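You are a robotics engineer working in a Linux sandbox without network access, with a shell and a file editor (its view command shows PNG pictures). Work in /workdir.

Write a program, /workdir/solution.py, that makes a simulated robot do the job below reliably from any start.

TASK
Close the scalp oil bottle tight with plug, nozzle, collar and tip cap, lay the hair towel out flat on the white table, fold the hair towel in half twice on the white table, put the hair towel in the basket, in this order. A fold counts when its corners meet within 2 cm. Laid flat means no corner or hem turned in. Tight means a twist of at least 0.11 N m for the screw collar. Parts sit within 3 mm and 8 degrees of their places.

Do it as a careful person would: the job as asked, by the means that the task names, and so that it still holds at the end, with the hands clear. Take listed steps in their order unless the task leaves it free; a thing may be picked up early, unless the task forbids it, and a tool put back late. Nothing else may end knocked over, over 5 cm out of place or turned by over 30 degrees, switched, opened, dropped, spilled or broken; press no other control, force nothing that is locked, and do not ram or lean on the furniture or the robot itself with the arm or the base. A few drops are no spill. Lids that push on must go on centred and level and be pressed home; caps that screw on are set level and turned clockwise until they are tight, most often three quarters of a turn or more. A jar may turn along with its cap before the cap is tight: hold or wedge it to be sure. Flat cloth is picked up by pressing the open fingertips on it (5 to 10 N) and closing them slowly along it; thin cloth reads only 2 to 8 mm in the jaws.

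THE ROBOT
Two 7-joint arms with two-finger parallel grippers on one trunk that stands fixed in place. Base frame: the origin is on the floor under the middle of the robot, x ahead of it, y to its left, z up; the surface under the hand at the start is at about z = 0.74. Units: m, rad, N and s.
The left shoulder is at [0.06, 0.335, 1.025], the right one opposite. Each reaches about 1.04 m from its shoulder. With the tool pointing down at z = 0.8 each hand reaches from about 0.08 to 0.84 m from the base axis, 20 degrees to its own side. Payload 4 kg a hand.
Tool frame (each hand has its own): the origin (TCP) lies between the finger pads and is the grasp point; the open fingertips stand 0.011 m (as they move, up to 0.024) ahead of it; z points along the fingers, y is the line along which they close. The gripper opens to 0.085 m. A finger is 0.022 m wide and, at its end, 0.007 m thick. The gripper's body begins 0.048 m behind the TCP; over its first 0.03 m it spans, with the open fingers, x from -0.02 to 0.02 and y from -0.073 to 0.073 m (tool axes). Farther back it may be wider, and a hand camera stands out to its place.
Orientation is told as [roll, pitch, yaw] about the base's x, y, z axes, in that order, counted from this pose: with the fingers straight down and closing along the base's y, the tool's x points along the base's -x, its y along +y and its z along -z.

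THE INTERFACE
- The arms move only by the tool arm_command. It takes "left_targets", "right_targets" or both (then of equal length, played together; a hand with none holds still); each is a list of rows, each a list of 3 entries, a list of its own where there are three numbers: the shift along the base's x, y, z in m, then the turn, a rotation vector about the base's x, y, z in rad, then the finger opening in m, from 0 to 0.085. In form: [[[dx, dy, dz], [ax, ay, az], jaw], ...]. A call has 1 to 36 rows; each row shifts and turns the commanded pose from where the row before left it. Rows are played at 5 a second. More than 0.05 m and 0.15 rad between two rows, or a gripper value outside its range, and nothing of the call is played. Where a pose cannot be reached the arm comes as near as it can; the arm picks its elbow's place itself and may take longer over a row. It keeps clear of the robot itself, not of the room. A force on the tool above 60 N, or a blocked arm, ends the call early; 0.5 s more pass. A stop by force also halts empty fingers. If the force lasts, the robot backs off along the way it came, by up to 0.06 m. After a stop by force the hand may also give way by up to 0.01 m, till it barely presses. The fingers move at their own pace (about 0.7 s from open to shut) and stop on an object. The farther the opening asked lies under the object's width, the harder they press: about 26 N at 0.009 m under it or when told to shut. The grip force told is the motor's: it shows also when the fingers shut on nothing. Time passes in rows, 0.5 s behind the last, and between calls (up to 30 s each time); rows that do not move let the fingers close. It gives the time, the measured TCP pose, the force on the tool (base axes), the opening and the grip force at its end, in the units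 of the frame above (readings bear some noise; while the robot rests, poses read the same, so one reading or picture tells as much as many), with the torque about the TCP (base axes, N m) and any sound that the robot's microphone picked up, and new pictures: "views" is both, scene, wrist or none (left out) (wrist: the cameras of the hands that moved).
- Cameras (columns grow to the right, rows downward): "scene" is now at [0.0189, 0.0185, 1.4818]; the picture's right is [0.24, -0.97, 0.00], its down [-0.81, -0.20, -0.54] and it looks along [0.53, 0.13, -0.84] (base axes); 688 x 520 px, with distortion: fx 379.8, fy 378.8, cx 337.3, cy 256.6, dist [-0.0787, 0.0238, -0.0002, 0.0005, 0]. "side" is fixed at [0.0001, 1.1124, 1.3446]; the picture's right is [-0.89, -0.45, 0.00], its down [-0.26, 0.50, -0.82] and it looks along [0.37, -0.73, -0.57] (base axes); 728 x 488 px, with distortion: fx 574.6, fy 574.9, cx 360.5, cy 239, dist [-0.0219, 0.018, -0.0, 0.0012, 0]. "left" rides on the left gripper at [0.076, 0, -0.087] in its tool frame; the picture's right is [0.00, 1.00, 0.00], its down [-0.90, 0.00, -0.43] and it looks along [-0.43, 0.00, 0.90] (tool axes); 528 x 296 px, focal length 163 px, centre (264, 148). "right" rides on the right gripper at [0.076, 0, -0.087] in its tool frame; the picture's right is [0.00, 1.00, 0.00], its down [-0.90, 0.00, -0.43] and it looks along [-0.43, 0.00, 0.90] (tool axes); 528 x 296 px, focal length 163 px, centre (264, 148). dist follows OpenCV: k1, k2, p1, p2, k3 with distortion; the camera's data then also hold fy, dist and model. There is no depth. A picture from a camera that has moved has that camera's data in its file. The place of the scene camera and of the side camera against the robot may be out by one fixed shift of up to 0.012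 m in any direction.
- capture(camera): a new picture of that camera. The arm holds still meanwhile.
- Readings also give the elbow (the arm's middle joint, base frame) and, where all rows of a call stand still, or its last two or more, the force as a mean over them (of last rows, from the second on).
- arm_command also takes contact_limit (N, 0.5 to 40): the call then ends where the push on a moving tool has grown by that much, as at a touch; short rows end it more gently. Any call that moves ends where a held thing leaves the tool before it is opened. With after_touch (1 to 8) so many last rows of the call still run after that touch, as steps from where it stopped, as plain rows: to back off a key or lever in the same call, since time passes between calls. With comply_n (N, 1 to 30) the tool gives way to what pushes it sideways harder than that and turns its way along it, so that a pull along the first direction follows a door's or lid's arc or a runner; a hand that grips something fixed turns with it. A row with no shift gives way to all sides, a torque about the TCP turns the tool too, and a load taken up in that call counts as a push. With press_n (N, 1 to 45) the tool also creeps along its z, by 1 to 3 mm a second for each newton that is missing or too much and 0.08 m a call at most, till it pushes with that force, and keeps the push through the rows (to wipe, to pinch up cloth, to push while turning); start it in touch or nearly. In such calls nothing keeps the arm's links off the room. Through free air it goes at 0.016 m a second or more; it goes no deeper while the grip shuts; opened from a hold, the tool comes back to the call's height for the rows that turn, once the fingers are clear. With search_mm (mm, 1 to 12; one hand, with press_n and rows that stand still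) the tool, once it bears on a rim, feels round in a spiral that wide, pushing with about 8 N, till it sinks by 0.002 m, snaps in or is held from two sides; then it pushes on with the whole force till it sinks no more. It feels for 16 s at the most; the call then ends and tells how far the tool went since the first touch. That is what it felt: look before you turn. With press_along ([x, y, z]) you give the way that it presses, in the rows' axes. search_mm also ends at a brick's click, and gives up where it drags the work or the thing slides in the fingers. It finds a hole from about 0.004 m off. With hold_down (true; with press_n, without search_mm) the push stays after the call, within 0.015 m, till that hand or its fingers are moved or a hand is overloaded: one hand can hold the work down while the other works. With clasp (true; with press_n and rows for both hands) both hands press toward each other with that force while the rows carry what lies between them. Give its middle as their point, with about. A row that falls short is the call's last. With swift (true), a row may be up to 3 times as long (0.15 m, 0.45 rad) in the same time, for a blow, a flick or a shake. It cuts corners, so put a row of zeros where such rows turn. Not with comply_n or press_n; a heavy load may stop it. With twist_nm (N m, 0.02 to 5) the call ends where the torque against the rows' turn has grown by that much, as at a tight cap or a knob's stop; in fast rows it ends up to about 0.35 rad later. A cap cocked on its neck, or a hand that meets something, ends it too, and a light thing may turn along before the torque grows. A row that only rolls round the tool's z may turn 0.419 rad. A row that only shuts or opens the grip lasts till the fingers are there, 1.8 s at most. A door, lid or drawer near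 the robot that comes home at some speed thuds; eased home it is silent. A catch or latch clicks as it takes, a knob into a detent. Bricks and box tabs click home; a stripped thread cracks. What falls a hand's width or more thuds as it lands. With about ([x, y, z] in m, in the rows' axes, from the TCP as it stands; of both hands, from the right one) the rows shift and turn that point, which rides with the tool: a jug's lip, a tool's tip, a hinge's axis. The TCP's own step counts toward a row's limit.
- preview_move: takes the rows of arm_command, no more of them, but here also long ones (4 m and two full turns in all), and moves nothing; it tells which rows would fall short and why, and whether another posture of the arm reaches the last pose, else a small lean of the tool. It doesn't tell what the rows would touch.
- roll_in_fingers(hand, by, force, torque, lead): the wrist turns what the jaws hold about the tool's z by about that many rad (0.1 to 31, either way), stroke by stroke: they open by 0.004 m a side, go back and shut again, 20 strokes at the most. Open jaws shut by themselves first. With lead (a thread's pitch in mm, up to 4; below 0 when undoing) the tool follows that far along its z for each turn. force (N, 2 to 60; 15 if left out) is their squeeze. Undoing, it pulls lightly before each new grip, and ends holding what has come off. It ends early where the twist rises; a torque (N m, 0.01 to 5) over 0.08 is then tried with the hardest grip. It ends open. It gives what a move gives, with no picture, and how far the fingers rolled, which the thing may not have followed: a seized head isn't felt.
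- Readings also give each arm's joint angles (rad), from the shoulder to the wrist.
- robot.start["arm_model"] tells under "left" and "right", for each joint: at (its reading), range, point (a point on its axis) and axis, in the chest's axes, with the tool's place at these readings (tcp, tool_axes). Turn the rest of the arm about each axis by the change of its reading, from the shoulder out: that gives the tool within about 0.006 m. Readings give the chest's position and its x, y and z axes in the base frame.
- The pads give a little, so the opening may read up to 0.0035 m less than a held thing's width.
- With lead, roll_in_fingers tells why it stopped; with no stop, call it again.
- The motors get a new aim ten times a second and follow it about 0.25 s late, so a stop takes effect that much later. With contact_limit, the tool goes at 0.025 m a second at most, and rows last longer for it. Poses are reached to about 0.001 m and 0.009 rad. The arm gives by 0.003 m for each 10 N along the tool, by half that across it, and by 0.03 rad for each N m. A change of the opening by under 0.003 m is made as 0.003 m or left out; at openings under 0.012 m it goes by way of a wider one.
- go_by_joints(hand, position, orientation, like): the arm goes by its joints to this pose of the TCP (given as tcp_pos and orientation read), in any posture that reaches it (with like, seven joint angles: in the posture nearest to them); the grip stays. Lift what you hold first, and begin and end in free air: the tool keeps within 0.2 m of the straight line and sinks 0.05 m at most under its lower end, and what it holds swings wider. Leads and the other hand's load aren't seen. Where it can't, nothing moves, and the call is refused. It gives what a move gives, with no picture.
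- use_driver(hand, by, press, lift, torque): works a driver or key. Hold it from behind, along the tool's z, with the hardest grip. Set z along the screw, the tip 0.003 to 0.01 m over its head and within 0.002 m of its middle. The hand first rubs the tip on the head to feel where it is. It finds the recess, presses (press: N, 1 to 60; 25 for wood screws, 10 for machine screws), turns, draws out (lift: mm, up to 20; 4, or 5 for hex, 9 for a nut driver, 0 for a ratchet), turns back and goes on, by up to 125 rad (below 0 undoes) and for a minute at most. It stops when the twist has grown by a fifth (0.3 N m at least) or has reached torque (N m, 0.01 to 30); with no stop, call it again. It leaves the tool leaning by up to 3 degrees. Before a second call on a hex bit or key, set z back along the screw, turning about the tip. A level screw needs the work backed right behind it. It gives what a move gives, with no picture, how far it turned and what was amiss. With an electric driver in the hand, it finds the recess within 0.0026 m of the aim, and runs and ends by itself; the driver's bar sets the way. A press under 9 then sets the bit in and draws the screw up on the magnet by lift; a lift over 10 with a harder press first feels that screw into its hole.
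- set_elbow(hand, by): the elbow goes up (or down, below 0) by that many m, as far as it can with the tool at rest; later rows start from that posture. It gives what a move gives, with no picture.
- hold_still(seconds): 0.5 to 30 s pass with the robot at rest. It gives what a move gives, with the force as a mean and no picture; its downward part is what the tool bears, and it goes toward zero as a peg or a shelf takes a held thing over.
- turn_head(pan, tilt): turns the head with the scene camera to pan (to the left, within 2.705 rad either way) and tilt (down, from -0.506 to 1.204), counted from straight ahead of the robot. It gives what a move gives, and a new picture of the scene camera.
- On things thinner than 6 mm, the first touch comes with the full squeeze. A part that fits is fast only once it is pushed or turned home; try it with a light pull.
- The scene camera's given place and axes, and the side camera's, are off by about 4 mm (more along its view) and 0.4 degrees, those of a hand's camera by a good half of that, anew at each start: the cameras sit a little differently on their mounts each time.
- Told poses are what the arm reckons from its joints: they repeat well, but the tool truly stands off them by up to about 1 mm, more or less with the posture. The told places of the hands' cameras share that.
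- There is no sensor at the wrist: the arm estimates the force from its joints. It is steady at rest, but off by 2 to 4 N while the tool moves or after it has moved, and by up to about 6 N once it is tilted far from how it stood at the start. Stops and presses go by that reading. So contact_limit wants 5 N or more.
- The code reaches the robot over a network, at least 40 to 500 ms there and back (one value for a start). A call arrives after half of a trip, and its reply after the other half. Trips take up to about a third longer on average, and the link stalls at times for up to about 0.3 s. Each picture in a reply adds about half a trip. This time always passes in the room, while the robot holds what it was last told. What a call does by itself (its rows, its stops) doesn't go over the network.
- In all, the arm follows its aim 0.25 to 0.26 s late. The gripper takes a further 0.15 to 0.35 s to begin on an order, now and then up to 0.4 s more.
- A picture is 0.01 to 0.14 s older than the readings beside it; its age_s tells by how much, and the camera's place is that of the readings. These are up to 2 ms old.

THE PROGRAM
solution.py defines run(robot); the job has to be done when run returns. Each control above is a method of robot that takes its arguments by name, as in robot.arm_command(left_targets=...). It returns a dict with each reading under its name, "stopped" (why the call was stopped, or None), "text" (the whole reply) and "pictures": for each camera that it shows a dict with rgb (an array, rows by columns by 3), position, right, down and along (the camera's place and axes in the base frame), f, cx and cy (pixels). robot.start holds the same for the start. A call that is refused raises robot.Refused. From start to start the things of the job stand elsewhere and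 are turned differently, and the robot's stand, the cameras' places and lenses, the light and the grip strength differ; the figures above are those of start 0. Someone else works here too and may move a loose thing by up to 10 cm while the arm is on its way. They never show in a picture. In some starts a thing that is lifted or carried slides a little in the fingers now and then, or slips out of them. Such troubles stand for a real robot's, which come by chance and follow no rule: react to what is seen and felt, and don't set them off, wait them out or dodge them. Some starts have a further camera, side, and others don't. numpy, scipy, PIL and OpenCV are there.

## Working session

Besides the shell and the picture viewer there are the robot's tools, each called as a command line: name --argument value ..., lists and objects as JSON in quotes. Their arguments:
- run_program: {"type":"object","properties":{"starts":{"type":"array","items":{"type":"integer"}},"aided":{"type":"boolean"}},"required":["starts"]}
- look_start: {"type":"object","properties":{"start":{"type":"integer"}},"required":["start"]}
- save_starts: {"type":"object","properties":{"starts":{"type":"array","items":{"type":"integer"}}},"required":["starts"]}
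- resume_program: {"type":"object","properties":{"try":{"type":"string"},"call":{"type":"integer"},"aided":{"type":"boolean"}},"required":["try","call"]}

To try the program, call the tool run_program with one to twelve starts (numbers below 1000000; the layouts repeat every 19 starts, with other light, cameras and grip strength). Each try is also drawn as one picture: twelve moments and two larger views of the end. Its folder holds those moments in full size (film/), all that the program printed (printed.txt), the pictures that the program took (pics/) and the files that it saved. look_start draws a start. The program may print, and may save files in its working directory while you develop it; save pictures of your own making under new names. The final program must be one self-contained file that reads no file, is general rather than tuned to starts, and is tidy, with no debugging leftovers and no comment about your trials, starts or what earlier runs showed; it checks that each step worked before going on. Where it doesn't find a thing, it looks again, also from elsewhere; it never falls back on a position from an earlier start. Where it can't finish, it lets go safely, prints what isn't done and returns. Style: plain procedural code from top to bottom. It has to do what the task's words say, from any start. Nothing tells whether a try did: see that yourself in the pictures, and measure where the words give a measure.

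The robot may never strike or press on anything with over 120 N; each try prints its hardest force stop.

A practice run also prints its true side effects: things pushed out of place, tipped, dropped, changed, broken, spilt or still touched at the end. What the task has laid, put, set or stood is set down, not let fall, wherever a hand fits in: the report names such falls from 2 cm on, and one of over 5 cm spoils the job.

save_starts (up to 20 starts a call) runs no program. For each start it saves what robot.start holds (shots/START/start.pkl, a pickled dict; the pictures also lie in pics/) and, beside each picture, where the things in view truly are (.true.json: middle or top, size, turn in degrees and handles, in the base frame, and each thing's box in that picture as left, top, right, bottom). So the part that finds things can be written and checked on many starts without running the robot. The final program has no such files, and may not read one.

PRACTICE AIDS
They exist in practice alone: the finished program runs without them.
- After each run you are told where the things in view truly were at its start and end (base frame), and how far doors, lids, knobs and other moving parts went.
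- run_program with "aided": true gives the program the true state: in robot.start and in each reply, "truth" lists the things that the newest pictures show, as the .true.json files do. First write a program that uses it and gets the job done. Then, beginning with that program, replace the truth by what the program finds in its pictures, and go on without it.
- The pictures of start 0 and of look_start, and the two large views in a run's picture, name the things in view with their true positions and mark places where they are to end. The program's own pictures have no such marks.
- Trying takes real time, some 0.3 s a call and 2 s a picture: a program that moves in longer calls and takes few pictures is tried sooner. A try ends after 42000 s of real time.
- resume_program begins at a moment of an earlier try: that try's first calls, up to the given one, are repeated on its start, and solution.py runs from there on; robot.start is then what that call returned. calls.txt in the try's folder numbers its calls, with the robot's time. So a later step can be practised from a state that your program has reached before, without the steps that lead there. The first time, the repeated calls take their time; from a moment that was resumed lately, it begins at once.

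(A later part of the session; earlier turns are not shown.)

```bash
cd /workdir && cat dev/s1.py dev/s2.py
```

```text
"""Closes the scalp oil bottle, then lays the hair towel out flat, folds it twice and puts it in the basket.

Places are in the base frame, in m and rad. The left hand fits the bottle's parts while the right one holds the bottle.
The towel is taken up and trailed out until it lies flat; each fold is aimed at the corners that the hands' cameras see.
"""
import itertools

import cv2
import numpy as np
from scipy import ndimage, optimize
from scipy.spatial.transform import Rotation

HANDS = ("left", "right")
SHOULDER = {"left": np.array([0.06, 0.335, 1.025]), "right": np.array([0.06, -0.335, 1.025])}
DOWN = np.diag([-1.0, 1.0, -1.0])
OPEN = 0.085
LENS = np.array([0.076, 0.0, -0.087])
LENS_AXES = np.array([[0.0, 1.0, 0.0], [-0.903, 0.0, -0.43], [-0.43, 0.0, 0.903]])

TABLE, TRAY_FLOOR, CLEAR = 0.74, 0.744, 0.93
CELL = 0.002

# Tones are limits of lightness, redness and blueness. Step is how much yellower a dish is than the table.
DISHES = {
    "tray": dict(sides=(0.22, 0.13), rim=0.748, step=0.3, tones=[(4.6, 6), (-0.05, 0.22), (-1, -0.2)]),
    "basket": dict(sides=(0.31, 0.23), rim=0.785, step=0.05, tones=[(4.8, 6), (-0.05, 0.1), (-0.25, 0.03)]),
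}

# Width is what the fingers grip, tips is how high over the thing's foot they end, and seat is how high over the bottle's
# foot a part's foot sits. Disc and ring are the height and radius of its coloured face and of its sharpest round edge.
RED, GREEN = [(3, 6), (0.5, 3), (-0.6, 0.3)], [(4, 6), (-2, -0.2), (-1.2, -0.2)]
BLACK, PALE = [(2, 4.55), (-0.2, 0.4), (-0.8, 0.3)], [(4.6, 6), (-0.15, 0.2), (-0.35, 0.2)]
AMBER = [(4.3, 6), (0.19, 0.5), (-1.2, -0.3)]
ROUND = {
    "bottle": dict(width=0.042, tips=0.04, seat=0.0, height=0.1, disc=(0.072, 0.021), ring=(0.1, 0.0105), tones=AMBER),
    "plug": dict(width=0.011, tips=0.012, seat=0.091, height=0.019, disc=(0.01, 0.01), ring=(0.01, 0.01), tones=RED),
    "nozzle": dict(width=0.017, tips=0.004, seat=0.102, height=0.038, disc=(0.005, 0.01), ring=(0.002, 0.011), tones=PALE),
    "collar": dict(width=0.03, tips=0.008, seat=0.0895, height=0.019, disc=(0.015, 0.015), ring=(0.019, 0.015), tones=BLACK),
    "cap": dict(width=0.014, tips=0.0075, seat=0.131, height=0.016, disc=(0.012, 0.007), ring=(0.016, 0.007), tones=GREEN),
    "closed bottle": dict(width=0.03, tips=0.0975, seat=0.0, height=0.147, disc=(0.143, 0.007), ring=(0.1085, 0.015), tones=GREEN),
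}
PARTS = ("plug", "nozzle", "collar", "cap")

# The towel's sides, and how far from a side hem the fingers pinch and how much of the cloth stays beyond them.
LONG, SHORT = 0.454, 0.297
SLANT = np.arctan2(SHORT, LONG)
INSET, FLAP = 0.027, 0.035

# The towel after no, one and two folds: its sides along x and y, the slack on them, how far its outline may stray from
# them, where it lies from the towel's place and the height from which it is looked at.
SHAPES = (dict(sides=[LONG, SHORT], slack=0.012, gap=0.012, middle=(0, 0), height=1.12),
          dict(sides=[0.222, 0.302], slack=0.011, gap=0.016, middle=(-0.08, 0), height=1.02),
          dict(sides=[0.23, 0.155], slack=0.014, gap=0.016, middle=(-0.08, 0.07), height=0.98))

now = {}
place = {}
jaws = {"left": OPEN, "right": OPEN}
stretch = {"left": 0.722, "right": 0.722}
mounts = {}
whites = {}


# Geometry

def rot(vector):
    return Rotation.from_rotvec(vector).as_matrix()


def unit(vector):
    return np.asarray(vector, float) / (np.linalg.norm(vector) + 1e-12)


def heading(vector):
    return float(np.arctan2(vector[1], vector[0]))


def toward(angle):
    return np.array([np.cos(angle), np.sin(angle)])


def across(vector):
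    return np.array([-vector[1], vector[0]])


def spun(vector, angle):
    return rot([0, 0, angle])[:2, :2] @ vector


def nearest_turn(angle, wanted, period=2 * np.pi):
    return angle + period * np.round((wanted - angle) / period)


def least_gap(points, others):
    return np.linalg.norm(np.reshape(points, (-1, 1, 2)) - np.reshape(others, (-1, 2)), axis=2).min(initial=1.0)


def at_height(xy, z):
    return np.concatenate([xy, np.full((*xy.shape[:-1], 1), z)], -1)


def grid(middle, size, cell=CELL, turn=0.0):
    steps = np.arange(-size / 2, size / 2, cell)
    return middle + steps[:, None, None] * toward(turn) + steps[:, None] * across(toward(turn))


# Pictures

def table_colour(rgb):
    """The colour in which a camera shows the white table, the palest part of its picture, even if most of it is burnt out."""
    pale = rgb.min(2)
    usable = rgb[(pale > 0.7 * np.percentile(pale, 92)) & (rgb.max(2) < 253)]
    return np.median(usable / usable[:, 2:], axis=0) * np.percentile(rgb[..., 2], 92)


def mount_error(picture):
    """How far a hand's camera sits off its told place, in its own axes, from the edges of the open finger pads."""
    tip, root, near, far, inner, middle, outer = 0.0098, -0.0246, 0.0098, -0.0095, 0.0423, 0.0454, 0.0506
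    edges = np.array([[(near, inner, tip), (near, outer, tip)], [(near, middle, root), (near, outer, root)],
                      [(near, middle, tip), (near, middle, root)], [(near, outer, tip), (near, outer, root)],
                      [(far, inner, tip), (far, inner, root)], [(near, inner, tip), (far, inner, tip)]])
    edges = (np.concatenate([edges, edges * [1, -1, 1]]) - LENS) @ LENS_AXES.T
    points = edges[:, :1] + np.linspace(0.15, 0.85, 12)[:, None] * (edges[:, 1:] - edges[:, :1])
    light = np.sqrt(picture["rgb"].mean(2) + 4.0)
    slopes = [ndimage.gaussian_filter(light, 1.0, order=order) for order in ((0, 1), (1, 0))]

    def misfit(error):
        seen = points - error
        at = picture["f"] * seen[..., :2] / seen[..., 2:] + [picture["cx"] - 0.5, picture["cy"] - 0.5]
        slope = np.stack([ndimage.map_coordinates(part, [at[..., 1], at[..., 0]], order=1).mean(1) for part in slopes], 1)
        along = at[:, -1] - at[:, 0]
        steep = np.abs(slope[:, 0] * along[:, 1] - slope[:, 1] * along[:, 0]) / np.linalg.norm(along, axis=1)
        return -np.sum(np.log(steep + 0.15))

    steps = np.arange(-0.006, 0.0061, 0.001)
    return refined(misfit, np.array(min(itertools.product(steps, steps, 1.5 * steps), key=misfit)))


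def refined(misfit, first):
    simplex = first + 0.0006 * np.eye(len(first) + 1, len(first))
    return optimize.minimize(misfit, first, method="Nelder-Mead", options={"initial_simplex": simplex, "xatol": 2e-5}).x


def sample(picture, xy, z):
    """The colours that a hand's camera shows at places of one height; NaN where it doesn't show them."""
    seen = (at_height(xy, z) - picture["position"]) @ picture["axes"].T
    scale = picture["f"] / np.where(seen[..., 2] > 0.01, seen[..., 2], np.nan)
    at = np.nan_to_num([picture["cy"] + scale * seen[..., 1] - 0.5, picture["cx"] + scale * seen[..., 0] - 0.5], nan=-9)
    return np.stack([ndimage.map_coordinates(picture["rgb"][..., i], at, float, order=1, cval=np.nan) for i in range(3)], -1)


def tones(rgb):
    """Lightness, redness and blueness, as logarithms."""
    red, green, blue = np.moveaxis(np.log(rgb + 12.0), -1, 0)
    return np.stack([green, red - green, blue - green], -1)


def within(tone, limits):
    low, high = np.transpose(limits)
    return ((low < tone) & (tone < high)).all(-1)


def front_edge(picture, behind):
    """The x of the table's front edge: a long step from dark to white before a place. Or None."""
    xy = grid(behind - [0.15, 0], 0.5)
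    light = np.nan_to_num(sample(picture, xy, TABLE)[..., 1] / 200, nan=2)
    step = np.median((light[6:] - light[:-6]) * (np.abs(light[6:] - 1) < 0.4), axis=1)
    return xy[3:-3, 0, 0][step > 0.7 * step.max()].mean() if step.max() > 0.15 else None


def find_dish(picture, dish, middle, size):
    """The middle and heading of the tray or the basket: a rectangle that is yellower than what lies round it. Or None."""
    cell, best, found = 0.004, 0.42, None
    half = np.round(np.array(dish["sides"]) / 2 / cell).astype(int)
    for turn in np.radians(np.arange(-90, 90, 2)):
        xy = grid(middle, size, cell, turn)
        tone = tones(sample(picture, xy, dish["rim"]))
        floor = ndimage.uniform_filter(1.0 * within(tone, dish["tones"]), 2 * half - 6)
        blue, sides = ndimage.gaussian_filter(tone[..., 2], 1.2), []
        for axis, way in itertools.product((0, 1), (1, -1)):
            step = np.nan_to_num(np.roll(blue, -2 * way, axis) - np.roll(blue, 2 * way, axis))
            side = ndimage.uniform_filter1d(np.tanh(step / dish["step"]), 2 * half[1 - axis] - 10, 1 - axis)
            sides.append(np.roll(side, -way * half[axis], axis).clip(0))
        score = floor * np.sqrt(np.mean(sides, 0) * np.sort(sides, 0)[1])
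        if score.max() > best:
            best, found = score.max(), (xy[np.unravel_index(score.argmax(), score.shape)], turn)
    log("   dish", dish["sides"], found, round(best, 2))
    return found


def find_round(picture, thing, foot, middle, size):
    """The place of the bottle or a part: a disc of its size and colour, with other colours on all sides. Or None."""
    z, radius = thing["disc"]
    xy, offsets = grid(middle, size, 0.001), grid(np.zeros(2), 0.07, 0.001)
    before_fingers = dict(picture, rgb=picture["rgb"][:round(picture["cy"] + 0.08 * picture["f"])])
    tone = tones(sample(before_fingers, xy, foot + z))
    own, apart = 1.0 * within(tone, thing["tones"]), np.linalg.norm(offsets, axis=2)
    disc, ring = apart < radius, (apart > radius + 0.003) & (apart < radius + 0.012)
    sides = [ring & (offsets @ way > 0.7 * apart) for way in toward(np.arange(8) * np.pi / 4).T]
    like_it = np.max([cv2.filter2D(own + np.isnan(tone[..., 0]), -1, side / side.sum()) for side in sides], 0)
    score = cv2.filter2D(own, -1, disc / disc.sum()) - like_it
    log("   round", thing["width"], round(score.max(), 2), xy[np.unravel_index(score.argmax(), score.shape)].round(4))
    return xy[np.unravel_index(score.argmax(), score.shape)] if score.max() > 0.4 else None


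def round_middle(picture, thing, foot, near):
    """The middle of a round thing seen from straight above, and the share of its edges that run round it."""
    z, radius = thing["ring"]
    rings = np.arange(0.45 * radius, radius + 0.003, 0.0005)[:, None, None] * toward(np.arange(48) * np.pi / 24).T

    def edges(xy):
        return np.nan_to_num(np.diff(tones(sample(picture, xy + rings, foot + z)), axis=0)) * [0.5, 1, 1]

    def blur(xy):
        return -np.sum(edges(xy).mean(axis=1) ** 2)

    best = refined(blur, min(grid(near, 0.012, 0.0015).reshape(-1, 2), key=blur))
    return best, -blur(best) / (np.sum((edges(best) ** 2).mean(axis=1)) + 1e-9)


# Moving the hands

def note(reply):
    """Keeps a reply's readings, takes the colour cast off its pictures and puts their cameras where they truly sit."""
    now.update(reply)
    now["pictures"] = {hand: dict(picture) for hand, picture in (reply.get("pictures") or {}).items() if hand in HANDS}
    for hand, picture in now["pictures"].items():
        picture["rgb"] = 200 * np.minimum(picture["rgb"] / whites[hand], 255 / whites[hand].max())
        picture["axes"] = np.array([picture["right"], picture["down"], picture["along"]])
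        picture["position"] = picture["position"] + mounts[hand] @ picture["axes"]
    watch(reply)
    return now


def tcp(hand):
    return np.array(now[hand + "_tcp_pos"], float)


def width(hand):
    return now[hand + "_width"]


def holds(hand):
    return width(hand) > jaws[hand] + 0.0015


def tool_axes(pose):
    """A pose is x, y, z, the yaw of the upright tool, and its lean about the base's x and y."""
    return rot([pose[4], pose[5], 0]) @ rot([0, 0, pose[3]]) @ DOWN


def easy_yaw(hand, xy):
    """The yaw at which the last joint stands in the middle of its range."""
    return heading(np.asarray(xy[:2]) - SHOULDER[hand][:2]) - np.pi


def pose_of(hand):
    axes = Rotation.from_euler("xyz", now[hand + "_orientation"]).as_matrix() @ DOWN
    lean = np.cross([0, 0, -1], axes[:, 2])
    lean = unit(lean) * np.arctan2(np.linalg.norm(lean), -axes[2, 2])
    wound = now[hand + "_joint angles"][6] * (-1 if hand == "left" else 1)
    yaw = nearest_turn(heading(-(rot(-lean) @ axes)[:, 0]), easy_yaw(hand, tcp(hand)) + wound)
    return np.array([*tcp(hand), yaw, lean[0], lean[1]])


def reachable(hand, pose):
    upper, fore, wrist = 0.421, 0.314, 0.31
    fingers = tool_axes(pose)[:, 2]
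    line = pose[:3] - wrist * fingers - SHOULDER[hand]
    span = np.linalg.norm(line)
    if not 0.252 < span < stretch[hand]:
        return False
    line /= span
    along = (upper ** 2 - fore ** 2 + span ** 2) / (2 * span)
    elbow = along * line + np.sqrt(upper ** 2 - along ** 2) * unit(np.array([0, 0, 1]) - line[2] * line)
    return (span * line - elbow) @ fingers / fore > np.cos(1.8)


def upright(xy, z, yaw):
    return np.array([xy[0], xy[1], z, yaw, 0, 0])


def shifted(pose, dx=0.0, dy=0.0, dz=0.0):
    return pose + np.array([dx, dy, dz, 0, 0, 0])


def pose_at(hand, point, yaw=None):
    """The pose at a point, leaning from or to the shoulder no more than the reach asks for."""
    out = toward(easy_yaw(hand, point) + np.pi)
    yaw = easy_yaw(hand, point) if yaw is None else yaw
    way = 1 if np.linalg.norm(np.add(point, [0, 0, 0.31]) - SHOULDER[hand]) > 0.26 else -1
    for angle in way * np.arange(0, 1.6, 0.02):
        pose = np.array([*point, yaw, angle * out[1], -angle * out[0]])
        if reachable(hand, pose):
            break
    return pose


def level_pose(hand, point, yaw):
    """The pose at a point with both fingertips at one height: it leans only about the line along which they close."""
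    out = easy_yaw(hand, point) + np.pi
    way = nearest_turn(yaw, out, np.pi)
    for lean in sorted(np.arange(-0.3, 0.62, 0.02), key=abs):
        twist = np.sign(out - way) * np.clip(2 * lean, 0, min(abs(out - way), 0.25))
        x, y = toward(way + twist)
        pose = np.array([*point, yaw + twist, lean * y, -lean * x])
        if reachable(hand, pose):
            return pose
    return pose_at(hand, point, yaw)


def raised(hand):
    here = pose_of(hand)
    return pose_at(hand, (*here[:2], max(here[2], CLEAR)), here[3])


def aside(hand):
    return pose_at(hand, (0.46, place["towel"][1] + (0.36 if hand == "left" else -0.36), 1.02))


def row(first, second, jaw):
    turn = Rotation.from_matrix(tool_axes(second) @ tool_axes(first).T).as_rotvec()
    return [(second - first)[:3].tolist(), turn.tolist(), float(jaw)]


def still(jaw, count=1):
    return [[[0, 0, 0], [0, 0, 0], float(jaw)] for _ in range(count)]


def play(robot, rows, views="none", **options):
    count = len(next(iter(rows.values())))
    for first in range(0, count, 36):
        part = {hand + "_targets": own[first:first + 36] for hand, own in rows.items()}
        note(robot.arm_command(**part, views=views, **options))
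        jaws.update({hand: own[first:first + 36][-1][2] for hand, own in rows.items()})
        if now["stopped"]:
            break
    return now


def travel(robot, paths, step=0.045, jaw=None, **options):
    """Takes each hand through its list of poses; the hands pass their n-th poses together."""
    at = {hand: pose_of(hand) for hand in paths}
    rows = {hand: [] for hand in paths}
    for leg in zip(*paths.values()):
        goals = dict(zip(paths, leg))
        need = max(max(np.linalg.norm(goals[hand][:3] - at[hand][:3]) / step,
                       np.linalg.norm(goals[hand][3:] - at[hand][3:]) / 0.135) for hand in paths)
        for hand in paths:
            poses = np.linspace(at[hand], goals[hand], max(1, int(np.ceil(need))) + 1)
            rows[hand] += [row(a, b, jaws[hand] if jaw is None else jaw) for a, b in zip(poses, poses[1:])]
        at = goals
    play(robot, rows, **options)
    shortfall(at, options)
    return now


def move(robot, hand, *poses, **options):
    return travel(robot, {hand: poses}, **options)


def twisted(hand):
    return abs(now[hand + "_joint angles"][2]) > 1.2 or now[hand + "_joint angles"][1] < -0.2


def straighten(robot, hand, pose):
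    """Takes a free hand to a pose by the joints, with the elbow over the line from shoulder to wrist."""
    way, easy = -1 if hand == "left" else 1, easy_yaw(hand, pose)
    like = [way * (easy + np.pi), 0.4, 0.0, 1.4, 0.0, 1.35, way * (pose[3] - easy)]
    orientation = Rotation.from_matrix(tool_axes(pose) @ DOWN).as_euler("xyz")
    try:
        note(robot.go_by_joints(hand=hand, position=pose[:3].tolist(), orientation=orientation.tolist(), like=like))
        show("straightened", hand)
    except robot.Refused as refusal:
        print("The", hand, "arm keeps its posture:", refusal)


def swing_elbow(robot, hand, by):
    try:
        note(robot.set_elbow(hand=hand, by=by))
        log("elbow", now[hand + "_elbow"])
    except robot.Refused as refusal:
        print("The", hand, "elbow stays where it is:", refusal)


def look(robot, poses):
    """Lifts the free hands, takes them to poses and gives their cameras' pictures."""
    travel(robot, {hand: [raised(hand), pose] for hand, pose in poses.items()}, jaw=OPEN, views="wrist")
    astray = [hand for hand in HANDS[::-1] if hand in poses and (twisted(hand) or np.linalg.norm(tcp(hand) - poses[hand][:3]) > 0.05)]
    for hand in astray:
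        straighten(robot, hand, poses[hand])
    if astray:
        play(robot, {hand: still(OPEN) for hand in poses}, views="wrist")
    return now["pictures"]


# Finding things

def survey(robot):
    """Finds the towel, the table's edge, the tray and the basket from high above, and picks the places to work at."""
    for hand in HANDS:
        picture = robot.start["pictures"][hand]
        whites[hand], mounts[hand] = table_colour(picture["rgb"]), mount_error(picture)
    note(robot.start)
    for x, y in ((0.5, 0.28), (0.58, 0.4), (0.42, 0.18)):
        poses = {"left": pose_at("left", (x, y, 1.16), -np.pi), "right": pose_at("right", (x, y - 0.48, 1.14), -np.pi)}
        for hand in filter(twisted, HANDS):
            straighten(robot, hand, poses[hand])
        pictures = look(robot, poses)
        heap = towel_outline(pictures["left"], np.array([x, y - 0.1]), TABLE + 0.02)
        if heap is None:
            continue
        edge = front_edge(pictures["left"], heap.mean(0))
        tray = find_dish(pictures["left"], DISHES["tray"], heap.mean(0) + [0, 0.3], 0.8)
        basket = find_dish(pictures["right"], DISHES["basket"], heap.mean(0) - [0, 0.33], 0.64)
        if edge and tray and basket:
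            place.update(heap=heap, edge=edge, tray=tray, basket=basket, towel=np.array([edge + 0.25, basket[0][1] + 0.327]))
            return True
    return False


def outside(name, xy):
    """How far a place lies outside the rim of the tray or the basket; below 0 inside it."""
    middle, turn = place[name]
    return (np.abs(spun(xy - middle, -turn)) - np.array(DISHES[name]["sides"]) / 2).max()


def foot_at(xy):
    return TRAY_FLOOR if outside("tray", xy) < 0 else TABLE


def search(robot, names):
    """Looks over the tray and, where that isn't enough, round it. Notes where the things stand, or None."""
    place.update(dict.fromkeys(names))
    for offset in ((0, 0), (-0.07, -0.14), (0.08, -0.1), (-0.03, 0.12)):
        middle = place["tray"][0] + offset
        picture = look(robot, {"left": pose_at("left", (middle[0] - 0.04, middle[1], 0.96), -np.pi)})["left"]
        for name in names:
            if place[name] is None:
                place[name] = find_round(picture, ROUND[name], TRAY_FLOOR, middle, 0.3)
        if all(place[name] is not None for name in names):
            return True
    return False


def look_down(robot, xy, z, yaw):
    """The left camera's picture from 0.15 m straight above a point."""
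    here, pose = pose_of("left"), upright(xy + LENS[0] * toward(yaw), z + 0.15 + LENS[2], yaw)
    far = np.linalg.norm(here[:2] - pose[:2]) > 0.02 or abs(here[3] - yaw) > 0.1
    over = [upright(here, max(here[2], CLEAR), here[3]), upright(pose, CLEAR, yaw)] if far else []
    return move(robot, "left", *over, pose, jaw=0.05, views="wrist")["pictures"]["left"]


def clear_yaw(name):
    """The yaw at which the left hand keeps clear of the bottle and the other parts while it looks at a thing and grips it."""
    others = [place[other] for other in PARTS if other != name and place[other] is not None]

    def room(yaw):
        ahead, side = toward(yaw), across(toward(yaw))
        hand = [along * ahead + way * half * side for along, half in ((LENS[0], 0.06), (0, 0.06), (-LENS[0], 0.04)) for way in (-1, 0, 1)]
        fingers = [way * (ROUND[name]["width"] / 2 + 0.013) * side for way in (-1, 1)]
        return min(least_gap(place[name] + hand, place["bottle"]) - 0.04, least_gap(place[name] + fingers, others) - 0.025, 0.025)

    return max(place["yaw"] + np.arange(0, 4.5, 0.2), key=room) if name in PARTS else place["yaw"]


def locate(robot, name):
    """Measures an upright thing from straight above, and searches anew if it has moved. Gives the hand's yaw, or None."""
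    thing = ROUND[name]
    for _ in range(6):
        if place[name] is None and not search(robot, [name]):
            break
        guess, foot, yaw = place[name], foot_at(place[name]), clear_yaw(name)
        picture = look_down(robot, guess, foot + thing["ring"][0], yaw)
        place[name] = find_round(picture, thing, foot, guess, 0.12)
        if place[name] is not None and np.linalg.norm(place[name] - guess) < 0.007:
            place[name], share = round_middle(picture, thing, foot, place[name])
            measured(name, place[name], share)
            if share > 0.3:
                return yaw
            place[name] = None
    return None
```

```bash
cd /workdir && cat dev/s3.py; cat tools/t36.py; cat tools/t38.py
```

```text
# The bottle

def tips_ahead(opening):
    """How far the fingertips stand ahead of the TCP at an opening."""
    return float(np.interp(opening, [0, 0.015, 0.03, 0.05, 0.06, OPEN], [0.024, 0.0238, 0.023, 0.0205, 0.019, 0.011]))


def grip_height(name):
    """The height of the TCP over the foot of a held thing."""
    return ROUND[name]["tips"] + tips_ahead(ROUND[name]["width"])


def has(hand, name):
    return holds(hand) and abs(width(hand) - ROUND[name]["width"]) < 0.0045


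def release(robot, name):
    play(robot, {"left": still(ROUND[name]["width"] + 0.016)})
    move(robot, "left", raised("left"), step=0.03)


def pick(robot, name):
    """Grips a thing from above with the left hand and lifts it a little.

    On the closed bottle the fingers stay wider than the nozzle, so that they can't drag it over if the collar slips out."""
    for _ in range(3):
        yaw = locate(robot, name)
        if yaw is None:
            break
        xy, z = place[name], foot_at(place[name]) + grip_height(name)
        move(robot, "left", upright(xy, tcp("left")[2], yaw), upright(xy, z + 0.008, yaw), step=0.025, jaw=ROUND[name]["width"] + 0.018)
        if not now["stopped"]:
            move(robot, "left", upright(xy, z, yaw))
            play(robot, {"left": still(0.023 if name == "closed bottle" else 0)})
            show("gripped " + name, "left")
        if has("left", name):
            move(robot, "left", upright(xy, z + 0.006, yaw), step=0.003)
            if has("left", name):
                return True
        release(robot, name)
    return False


def set_down(robot, name, xy):
    """Lowers the held thing till it stands, and lets it go."""
    z, yaw = foot_at(xy) + grip_height(name), pose_of("left")[3]
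    move(robot, "left", upright(xy, z + 0.004, yaw), step=0.01)
    move(robot, "left", upright(xy, z - 0.002, yaw), step=0.003, contact_limit=6)
    release(robot, name)
    place[name] = xy


def carry_bottle(robot, name, goal):
    """Carries the bottle to a place, round the parts and the towel, just over the table and with a step over the tray's rim."""
    others = [place[part] for part in PARTS if place[part] is not None] + list(place["heap"][::10])
    for _ in range(4):
        if not pick(robot, name):
            break
        start, yaw = place[name], pose_of("left")[3]

        def way(via):
            return np.vstack([np.linspace(a, b, 2 + int(np.linalg.norm(b - a) / 0.014))[1:] for a, b in ((start, via), (via, goal))])

        via = max(grid((start + goal) / 2, 0.2, 0.02).reshape(-1, 2), key=lambda via: min(least_gap(way(via), others), 0.055) - 0.0007 * len(way(via)))
        feet = [np.interp(abs(outside("tray", xy)), [0.033, 0.048], [TABLE + 0.018, foot_at(xy) + 0.006]) for xy in way(via)]
        move(robot, "left", *[upright(xy, foot + grip_height(name), yaw) for xy, foot in zip(way(via), feet)])
        peek(robot, "carried", name)
        if has("left", name) and not now["stopped"]:
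            set_down(robot, name, goal)
            where(robot, "left", goal)
            return True
        release(robot, name)
        place[name] = tcp("left")[:2]
    return False


def holding_poses():
    """The right hand's pose round the bottle, nearly level, and the pose from which it gets there."""
    way, lean = toward(place["yaw"]), np.radians(85)
    hold = np.array([*(place["bottle"] - 0.006 * way), TABLE + 0.048, place["yaw"] + np.pi, lean * way[1], -lean * way[0]])
    return hold, shifted(hold, *(-0.09 * way))


def hold_bottle(robot):
    """Grips the bottle's body from the side with the right hand."""
    for _ in range(3):
        if locate(robot, "bottle") is None:
            break
        back = holding_poses()[1]
        move(robot, "right", shifted(back, dz=0.12), back, jaw=OPEN)
        seen = place["bottle"]
        if locate(robot, "bottle") is not None and np.linalg.norm(place["bottle"] - seen) < 0.01:
            move(robot, "right", holding_poses()[0], step=0.02)
            play(robot, {"right": still(0)})
            show("holding", "right")
            if has("right", "bottle"):
                return True
            play(robot, {"right": still(OPEN)})
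        move(robot, "right", back, shifted(back, dz=0.12))
    return False


def top_is(robot, name):
    """Whether the held bottle shows this part on top; notes where its axis stands."""
    thing = ROUND[name]
    foot, (z, radius) = TABLE + thing["seat"], thing["disc"]
    picture = look_down(robot, place["bottle"], foot + thing["ring"][0], place["yaw"])
    middle, share = round_middle(picture, thing, foot, place["bottle"])
    coloured = within(tones(sample(picture, middle + 0.8 * radius * toward(np.arange(24) * np.pi / 12).T, foot + z)), thing["tones"]).mean()
    measured("top " + name, middle, share, coloured)
    if share > 0.3:
        place["bottle"] = middle
    return share > 0.3 and coloured > 0.4


def set_on_bottle(robot, name):
    """Lowers the held part onto the bottle, and feels for its seat where it doesn't sink in by itself.

    A part that has slid in the fingers leaves the hand standing a little higher."""
    lead_in = {"plug": 0.0075, "nozzle": 0.003, "collar": 0.0095, "cap": 0.0075}[name]
    home, neck, yaw = TABLE + ROUND[name]["seat"] + grip_height(name), place["bottle"] + V["miss"].get(name, 0), place["yaw"]
    over = home + (0.06 if name == "collar" else 0.018)
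    move(robot, "left", raised("left"), upright(neck, max(CLEAR, over), yaw), upright(neck, over + 0.005, yaw), step=0.035)
    peek(robot, "brought", name)
    if not has("left", name):
        return False
    move(robot, "left", upright(neck, over, yaw))
    move(robot, "left", upright(neck, home - 0.002, yaw), step=0.004, contact_limit=6)
    show("touch %.1f" % (1000 * (tcp("left")[2] - home)), "left")
    play(robot, {"left": still(0, 3)}, press_n=9)
    show("light %.1f" % (1000 * (tcp("left")[2] - home)), "left")
    if tcp("left")[2] > home + lead_in:
        play(robot, {"left": still(0, 4)}, press_n=12, search_mm=4)
        show("search %.1f" % (1000 * (tcp("left")[2] - home)), "left")
    return has("left", name) and tcp("left")[2] < home + lead_in + 0.006


def press_home(robot, name):
    """Presses the held plug or cap till it snaps, if need be with the shut fingertips on its top."""
    snapped = "snap" in play(robot, {"left": still(0, 8)}, press_n=26)["text"]
    show("pressed %.1f" % (1000 * (tcp("left")[2] - TABLE - ROUND[name]["seat"] - grip_height(name))), "left")
    release(robot, name)
    if snapped and not V["thumb"]:
        return True
    top = upright(place["bottle"], TABLE + ROUND[name]["seat"] + ROUND[name]["height"] + tips_ahead(0), place["yaw"])
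    play(robot, {"left": still(0)})
    move(robot, "left", shifted(top, dz=0.012), step=0.02)
    move(robot, "left", top, step=0.004, contact_limit=6)
    snapped = "snap" in play(robot, {"left": still(0, 10)}, press_n=45)["text"]
    gap = tcp("left")[2] - top[2]
    show("thumb %.1f" % (1000 * gap), "left")
    move(robot, "left", raised("left"), step=0.02)
    return snapped or gap < 0.0015


def screw_tight(robot, name):
    """Turns the collar clockwise till it stands the twist asked for."""
    for _ in range(4):
        tight = "rose to the torque" in note(robot.roll_in_fingers(hand="left", by=14.0, force=15, torque=0.2, lead=3))["text"]
        show("rolled %.1f" % (1000 * (tcp("left")[2] - TABLE - ROUND[name]["seat"] - grip_height(name))), "left")
        if tight:
            break
    release(robot, name)
    return tight


def fit(robot, name):
    """Takes a part from where it stands, puts it on the held bottle and makes it fast."""
    for _ in range(3):
        if not pick(robot, name):
            break
        if set_on_bottle(robot, name):
            fast = {"plug": press_home, "collar": screw_tight, "cap": press_home}.get(name)
            if fast is None:
                release(robot, name)
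            if (fast is None or fast(robot, name)) and top_is(robot, name):
                place[name] = None
                return True
            break
        if holds("left"):
            move(robot, "left", raised("left"), upright(place[name], CLEAR, clear_yaw(name)), step=0.035)
            set_down(robot, name, place[name])
        else:
            place[name] = None
        top_is(robot, ("bottle", *PARTS)[PARTS.index(name)])
    return False


def close_bottle(robot):
    """Closes the bottle where both hands reach it, between the towel and the tray, and stands it back in its place."""
    if not search(robot, ("bottle", *PARTS)):
        print("The bottle or one of its parts is not to be seen.")
        return False
    home = place["bottle"]
    spot = np.array([place["edge"] + 0.07, place["towel"][1] + 0.203])
    place["yaw"] = heading(spot - SHOULDER["right"][:2]) - 2 * np.pi
    if not (carry_bottle(robot, "bottle", spot) and hold_bottle(robot)):
        return False
    top_is(robot, "bottle")
    closed = all(fit(robot, name) for name in PARTS)
    back = holding_poses()[1]
    play(robot, {"right": still(OPEN)})
    move(robot, "right", back, shifted(back, dz=0.12), aside("right"))
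    place["closed bottle"], place["yaw"] = place["bottle"], heading(home - spot) - np.pi
    return closed and carry_bottle(robot, "closed bottle", home)
import sys,re,glob,json,numpy as np
J=lambda a:json.dumps(np.round(a).astype(int).tolist()).replace(' ','')
for d in sorted(glob.glob('runs/%s_start*'%sys.argv[1]),key=lambda s:int(s.split('start')[1])):
    L=open(d+'/log.txt').read().split('\n'); acts=[]; last=None; out=[]; order=None; prev=None
    for i,l in enumerate(L):
        m=re.search(r'(look \d+|PINCHED|LANDED|LEFT)(?: (\w+) tcp (\[.*?\]) w ([\d.]+))? [\d.]+ (\[\[.*?\]\])',l)
        if m: last=np.array(json.loads(m.group(5)))
        if l.startswith('ACTION'): acts.append({'tip':'T','diagonal':'D'}.get(l.split()[1]) or ('N' if l.split()[2]=='0.0' else 'L')+('' if l.split()[3]=='True' else '?'))
        for k in ('MISSED','RECOVER','SPOILT','CAP','STOP'):
            if l.startswith(k): acts.append(k)
        if l.startswith('FLAT') and last is not None:
            acts.append('FLAT@%.0f'%float(l.split()[1]))
            mid=last.mean(0); key=[(p[1]>mid[1],p[0]>mid[0]) for p in last]
            order=[key.index(k) for k in ((True,True),(True,False),(False,False),(False,True))]; acts.append('o'+''.join(map(str,order)))
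        if l.startswith('TILT'): out.append('t'+l[5:])
        if 'STAGGER' in l: out.append('ST'+re.search(r'\[.*?\]',l).group(0))
        if l.startswith('FOLD'): acts.append(l[3:5]+re.sub(r'\s+',',',L[i+1][9:].replace('0.','')))
        if last is None or order is None: continue
        c=last[order]
        if l.startswith('FOLD1'): out.append('\n     F1 L%s R%s'%(J((c[1]-c[0])[:2]),J((c[2]-c[3])[:2])))
        if m and m.group(2):
            t=np.array(json.loads(m.group(3))); w=float(m.group(4))*1000; tag=m.group(2); e=(c-c[0])[1:,:2]
            if m.group(1)=='PINCHED': out.append('\n     %s w%.1f z%s'%(tag,w,J((c[:,2]-t[2])[2 if tag=='F2' else 0:])))
            if m.group(1)=='LANDED': out.append('land w%.1f '%w+('tcp%s'%J(t[:2]-c[0,:2]) if tag=='F2' else 'z%s'%J(c[:,2]-t[2])))
            if m.group(1)=='LEFT':
                out.append('-> x%s y%s z%s =%d'%(J(e[:,0]),J(e[:,1]),J(c[:,2]-740),round(np.linalg.norm(c[:,None,:2]-c[:,:2],axis=2).max())))
                if tag!='F2': out.append('  dx%s dy%s'%(J((e-prev)[:,0]),J((e-prev)[:,1])))
                prev=e
    print(d.split('start')[1],L[0][6:],' '.join(acts),' '.join(out))
import sys,re,glob,json,numpy as np
rows=[]
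for run in sys.argv[1:]:
  for d in sorted(glob.glob('runs/%s_start*'%run),key=lambda s:int(s.split('start')[1])):
    try: L=open(d+'/log.txt').read().split('\n')
    except: continue
    last=order=None; r={}; rnd=0
    for i,l in enumerate(L):
        m=re.search(r'(look \d+|PINCHED|LANDED|LEFT|carried)(?: (\w+) tcp (\[.*?\]) w ([\d.]+))? [\d.]+ (\[\[.*?\]\])',l)
        if m: last=np.array(json.loads(m.group(5)))
        if l.startswith('FLAT') and last is not None:
            mid=last.mean(0); key=[(p[1]>mid[1],p[0]>mid[0]) for p in last]; rnd+=1
            order=[key.index(k) for k in ((True,True),(True,False),(False,False),(False,True))]; r=dict(run=run,s=int(d.split('start')[1]),o=''.join(map(str,order)),rnd=rnd)
        if order is None: continue
        c=last[order]
        if l.startswith('FOLD1'): r.update(L=(c[1]-c[0])[1],R=(c[2]-c[3])[1],Lx=(c[1]-c[0])[0],Rx=(c[2]-c[3])[0],W=c[0,1]-c[3,1],c1=c.copy())
        if l.startswith('pinched') and 'L' in r and 'wp' not in r and ' l [' in l: r['wpl']=float(re.search(r' w ([\d.]+)',l).group(1))*1000
        if l.startswith('carry') and 'wp' in r and 'aim' not in r:
            ws=re.findall(r'\], ([\d.]+), \[',l); r['wl'],r['wr']=[float(w)*1000 for w in ws[:2]]
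        if l.startswith('AIM') and 'wp' in r: r['aim']=1
        if m and m.group(1)=='carried' and 'wp' in r: r['cz']=c[2:,2]-865
        if m and m.group(2)=='F2':
            t=np.array(json.loads(m.group(3))); w=float(m.group(4))*1000
            if m.group(1)=='PINCHED': r.update(wp=w,z=c[2:,2]-t[2],gy=t[1]-r['c1'][3,1],gx=t[0]-r['c1'][3,0],pl=(c[2:]-t).round().astype(int).tolist())
            if m.group(1)=='LANDED': r.update(w=w,ty=t[1]-c[0,1],tx=t[0]-c[0,0],ll=(c[2:]-t).round().astype(int).tolist())
            if m.group(1)=='LEFT' and 'aim' in r:
                r.update(y=(c-c[0])[1:,1],x=(c-c[0])[1:,0],zz=c[:,2]-740); rows.append(r); r=dict()
import pickle; pickle.dump(rows,open('/tmp/rows.pkl','wb'))
for r in sorted(rows,key=lambda r:r['wr']):
    print(r['run'],r['s'],r['o'],r['rnd'],'L%d R%d W%d'%(r['L'],r['R'],r['W']),'wp%.1f wr%.1f wl%.1f'%(r['wp'],r['wr'],r['wl']),'g',int(r['gx']),int(r['gy']),'t',int(r['tx']),int(r['ty']),'y',r['y'],'x',r['x'],'rel',(r['y'][1:]-r['ty']).astype(int),str(r['ll']).replace(' ',''))
```

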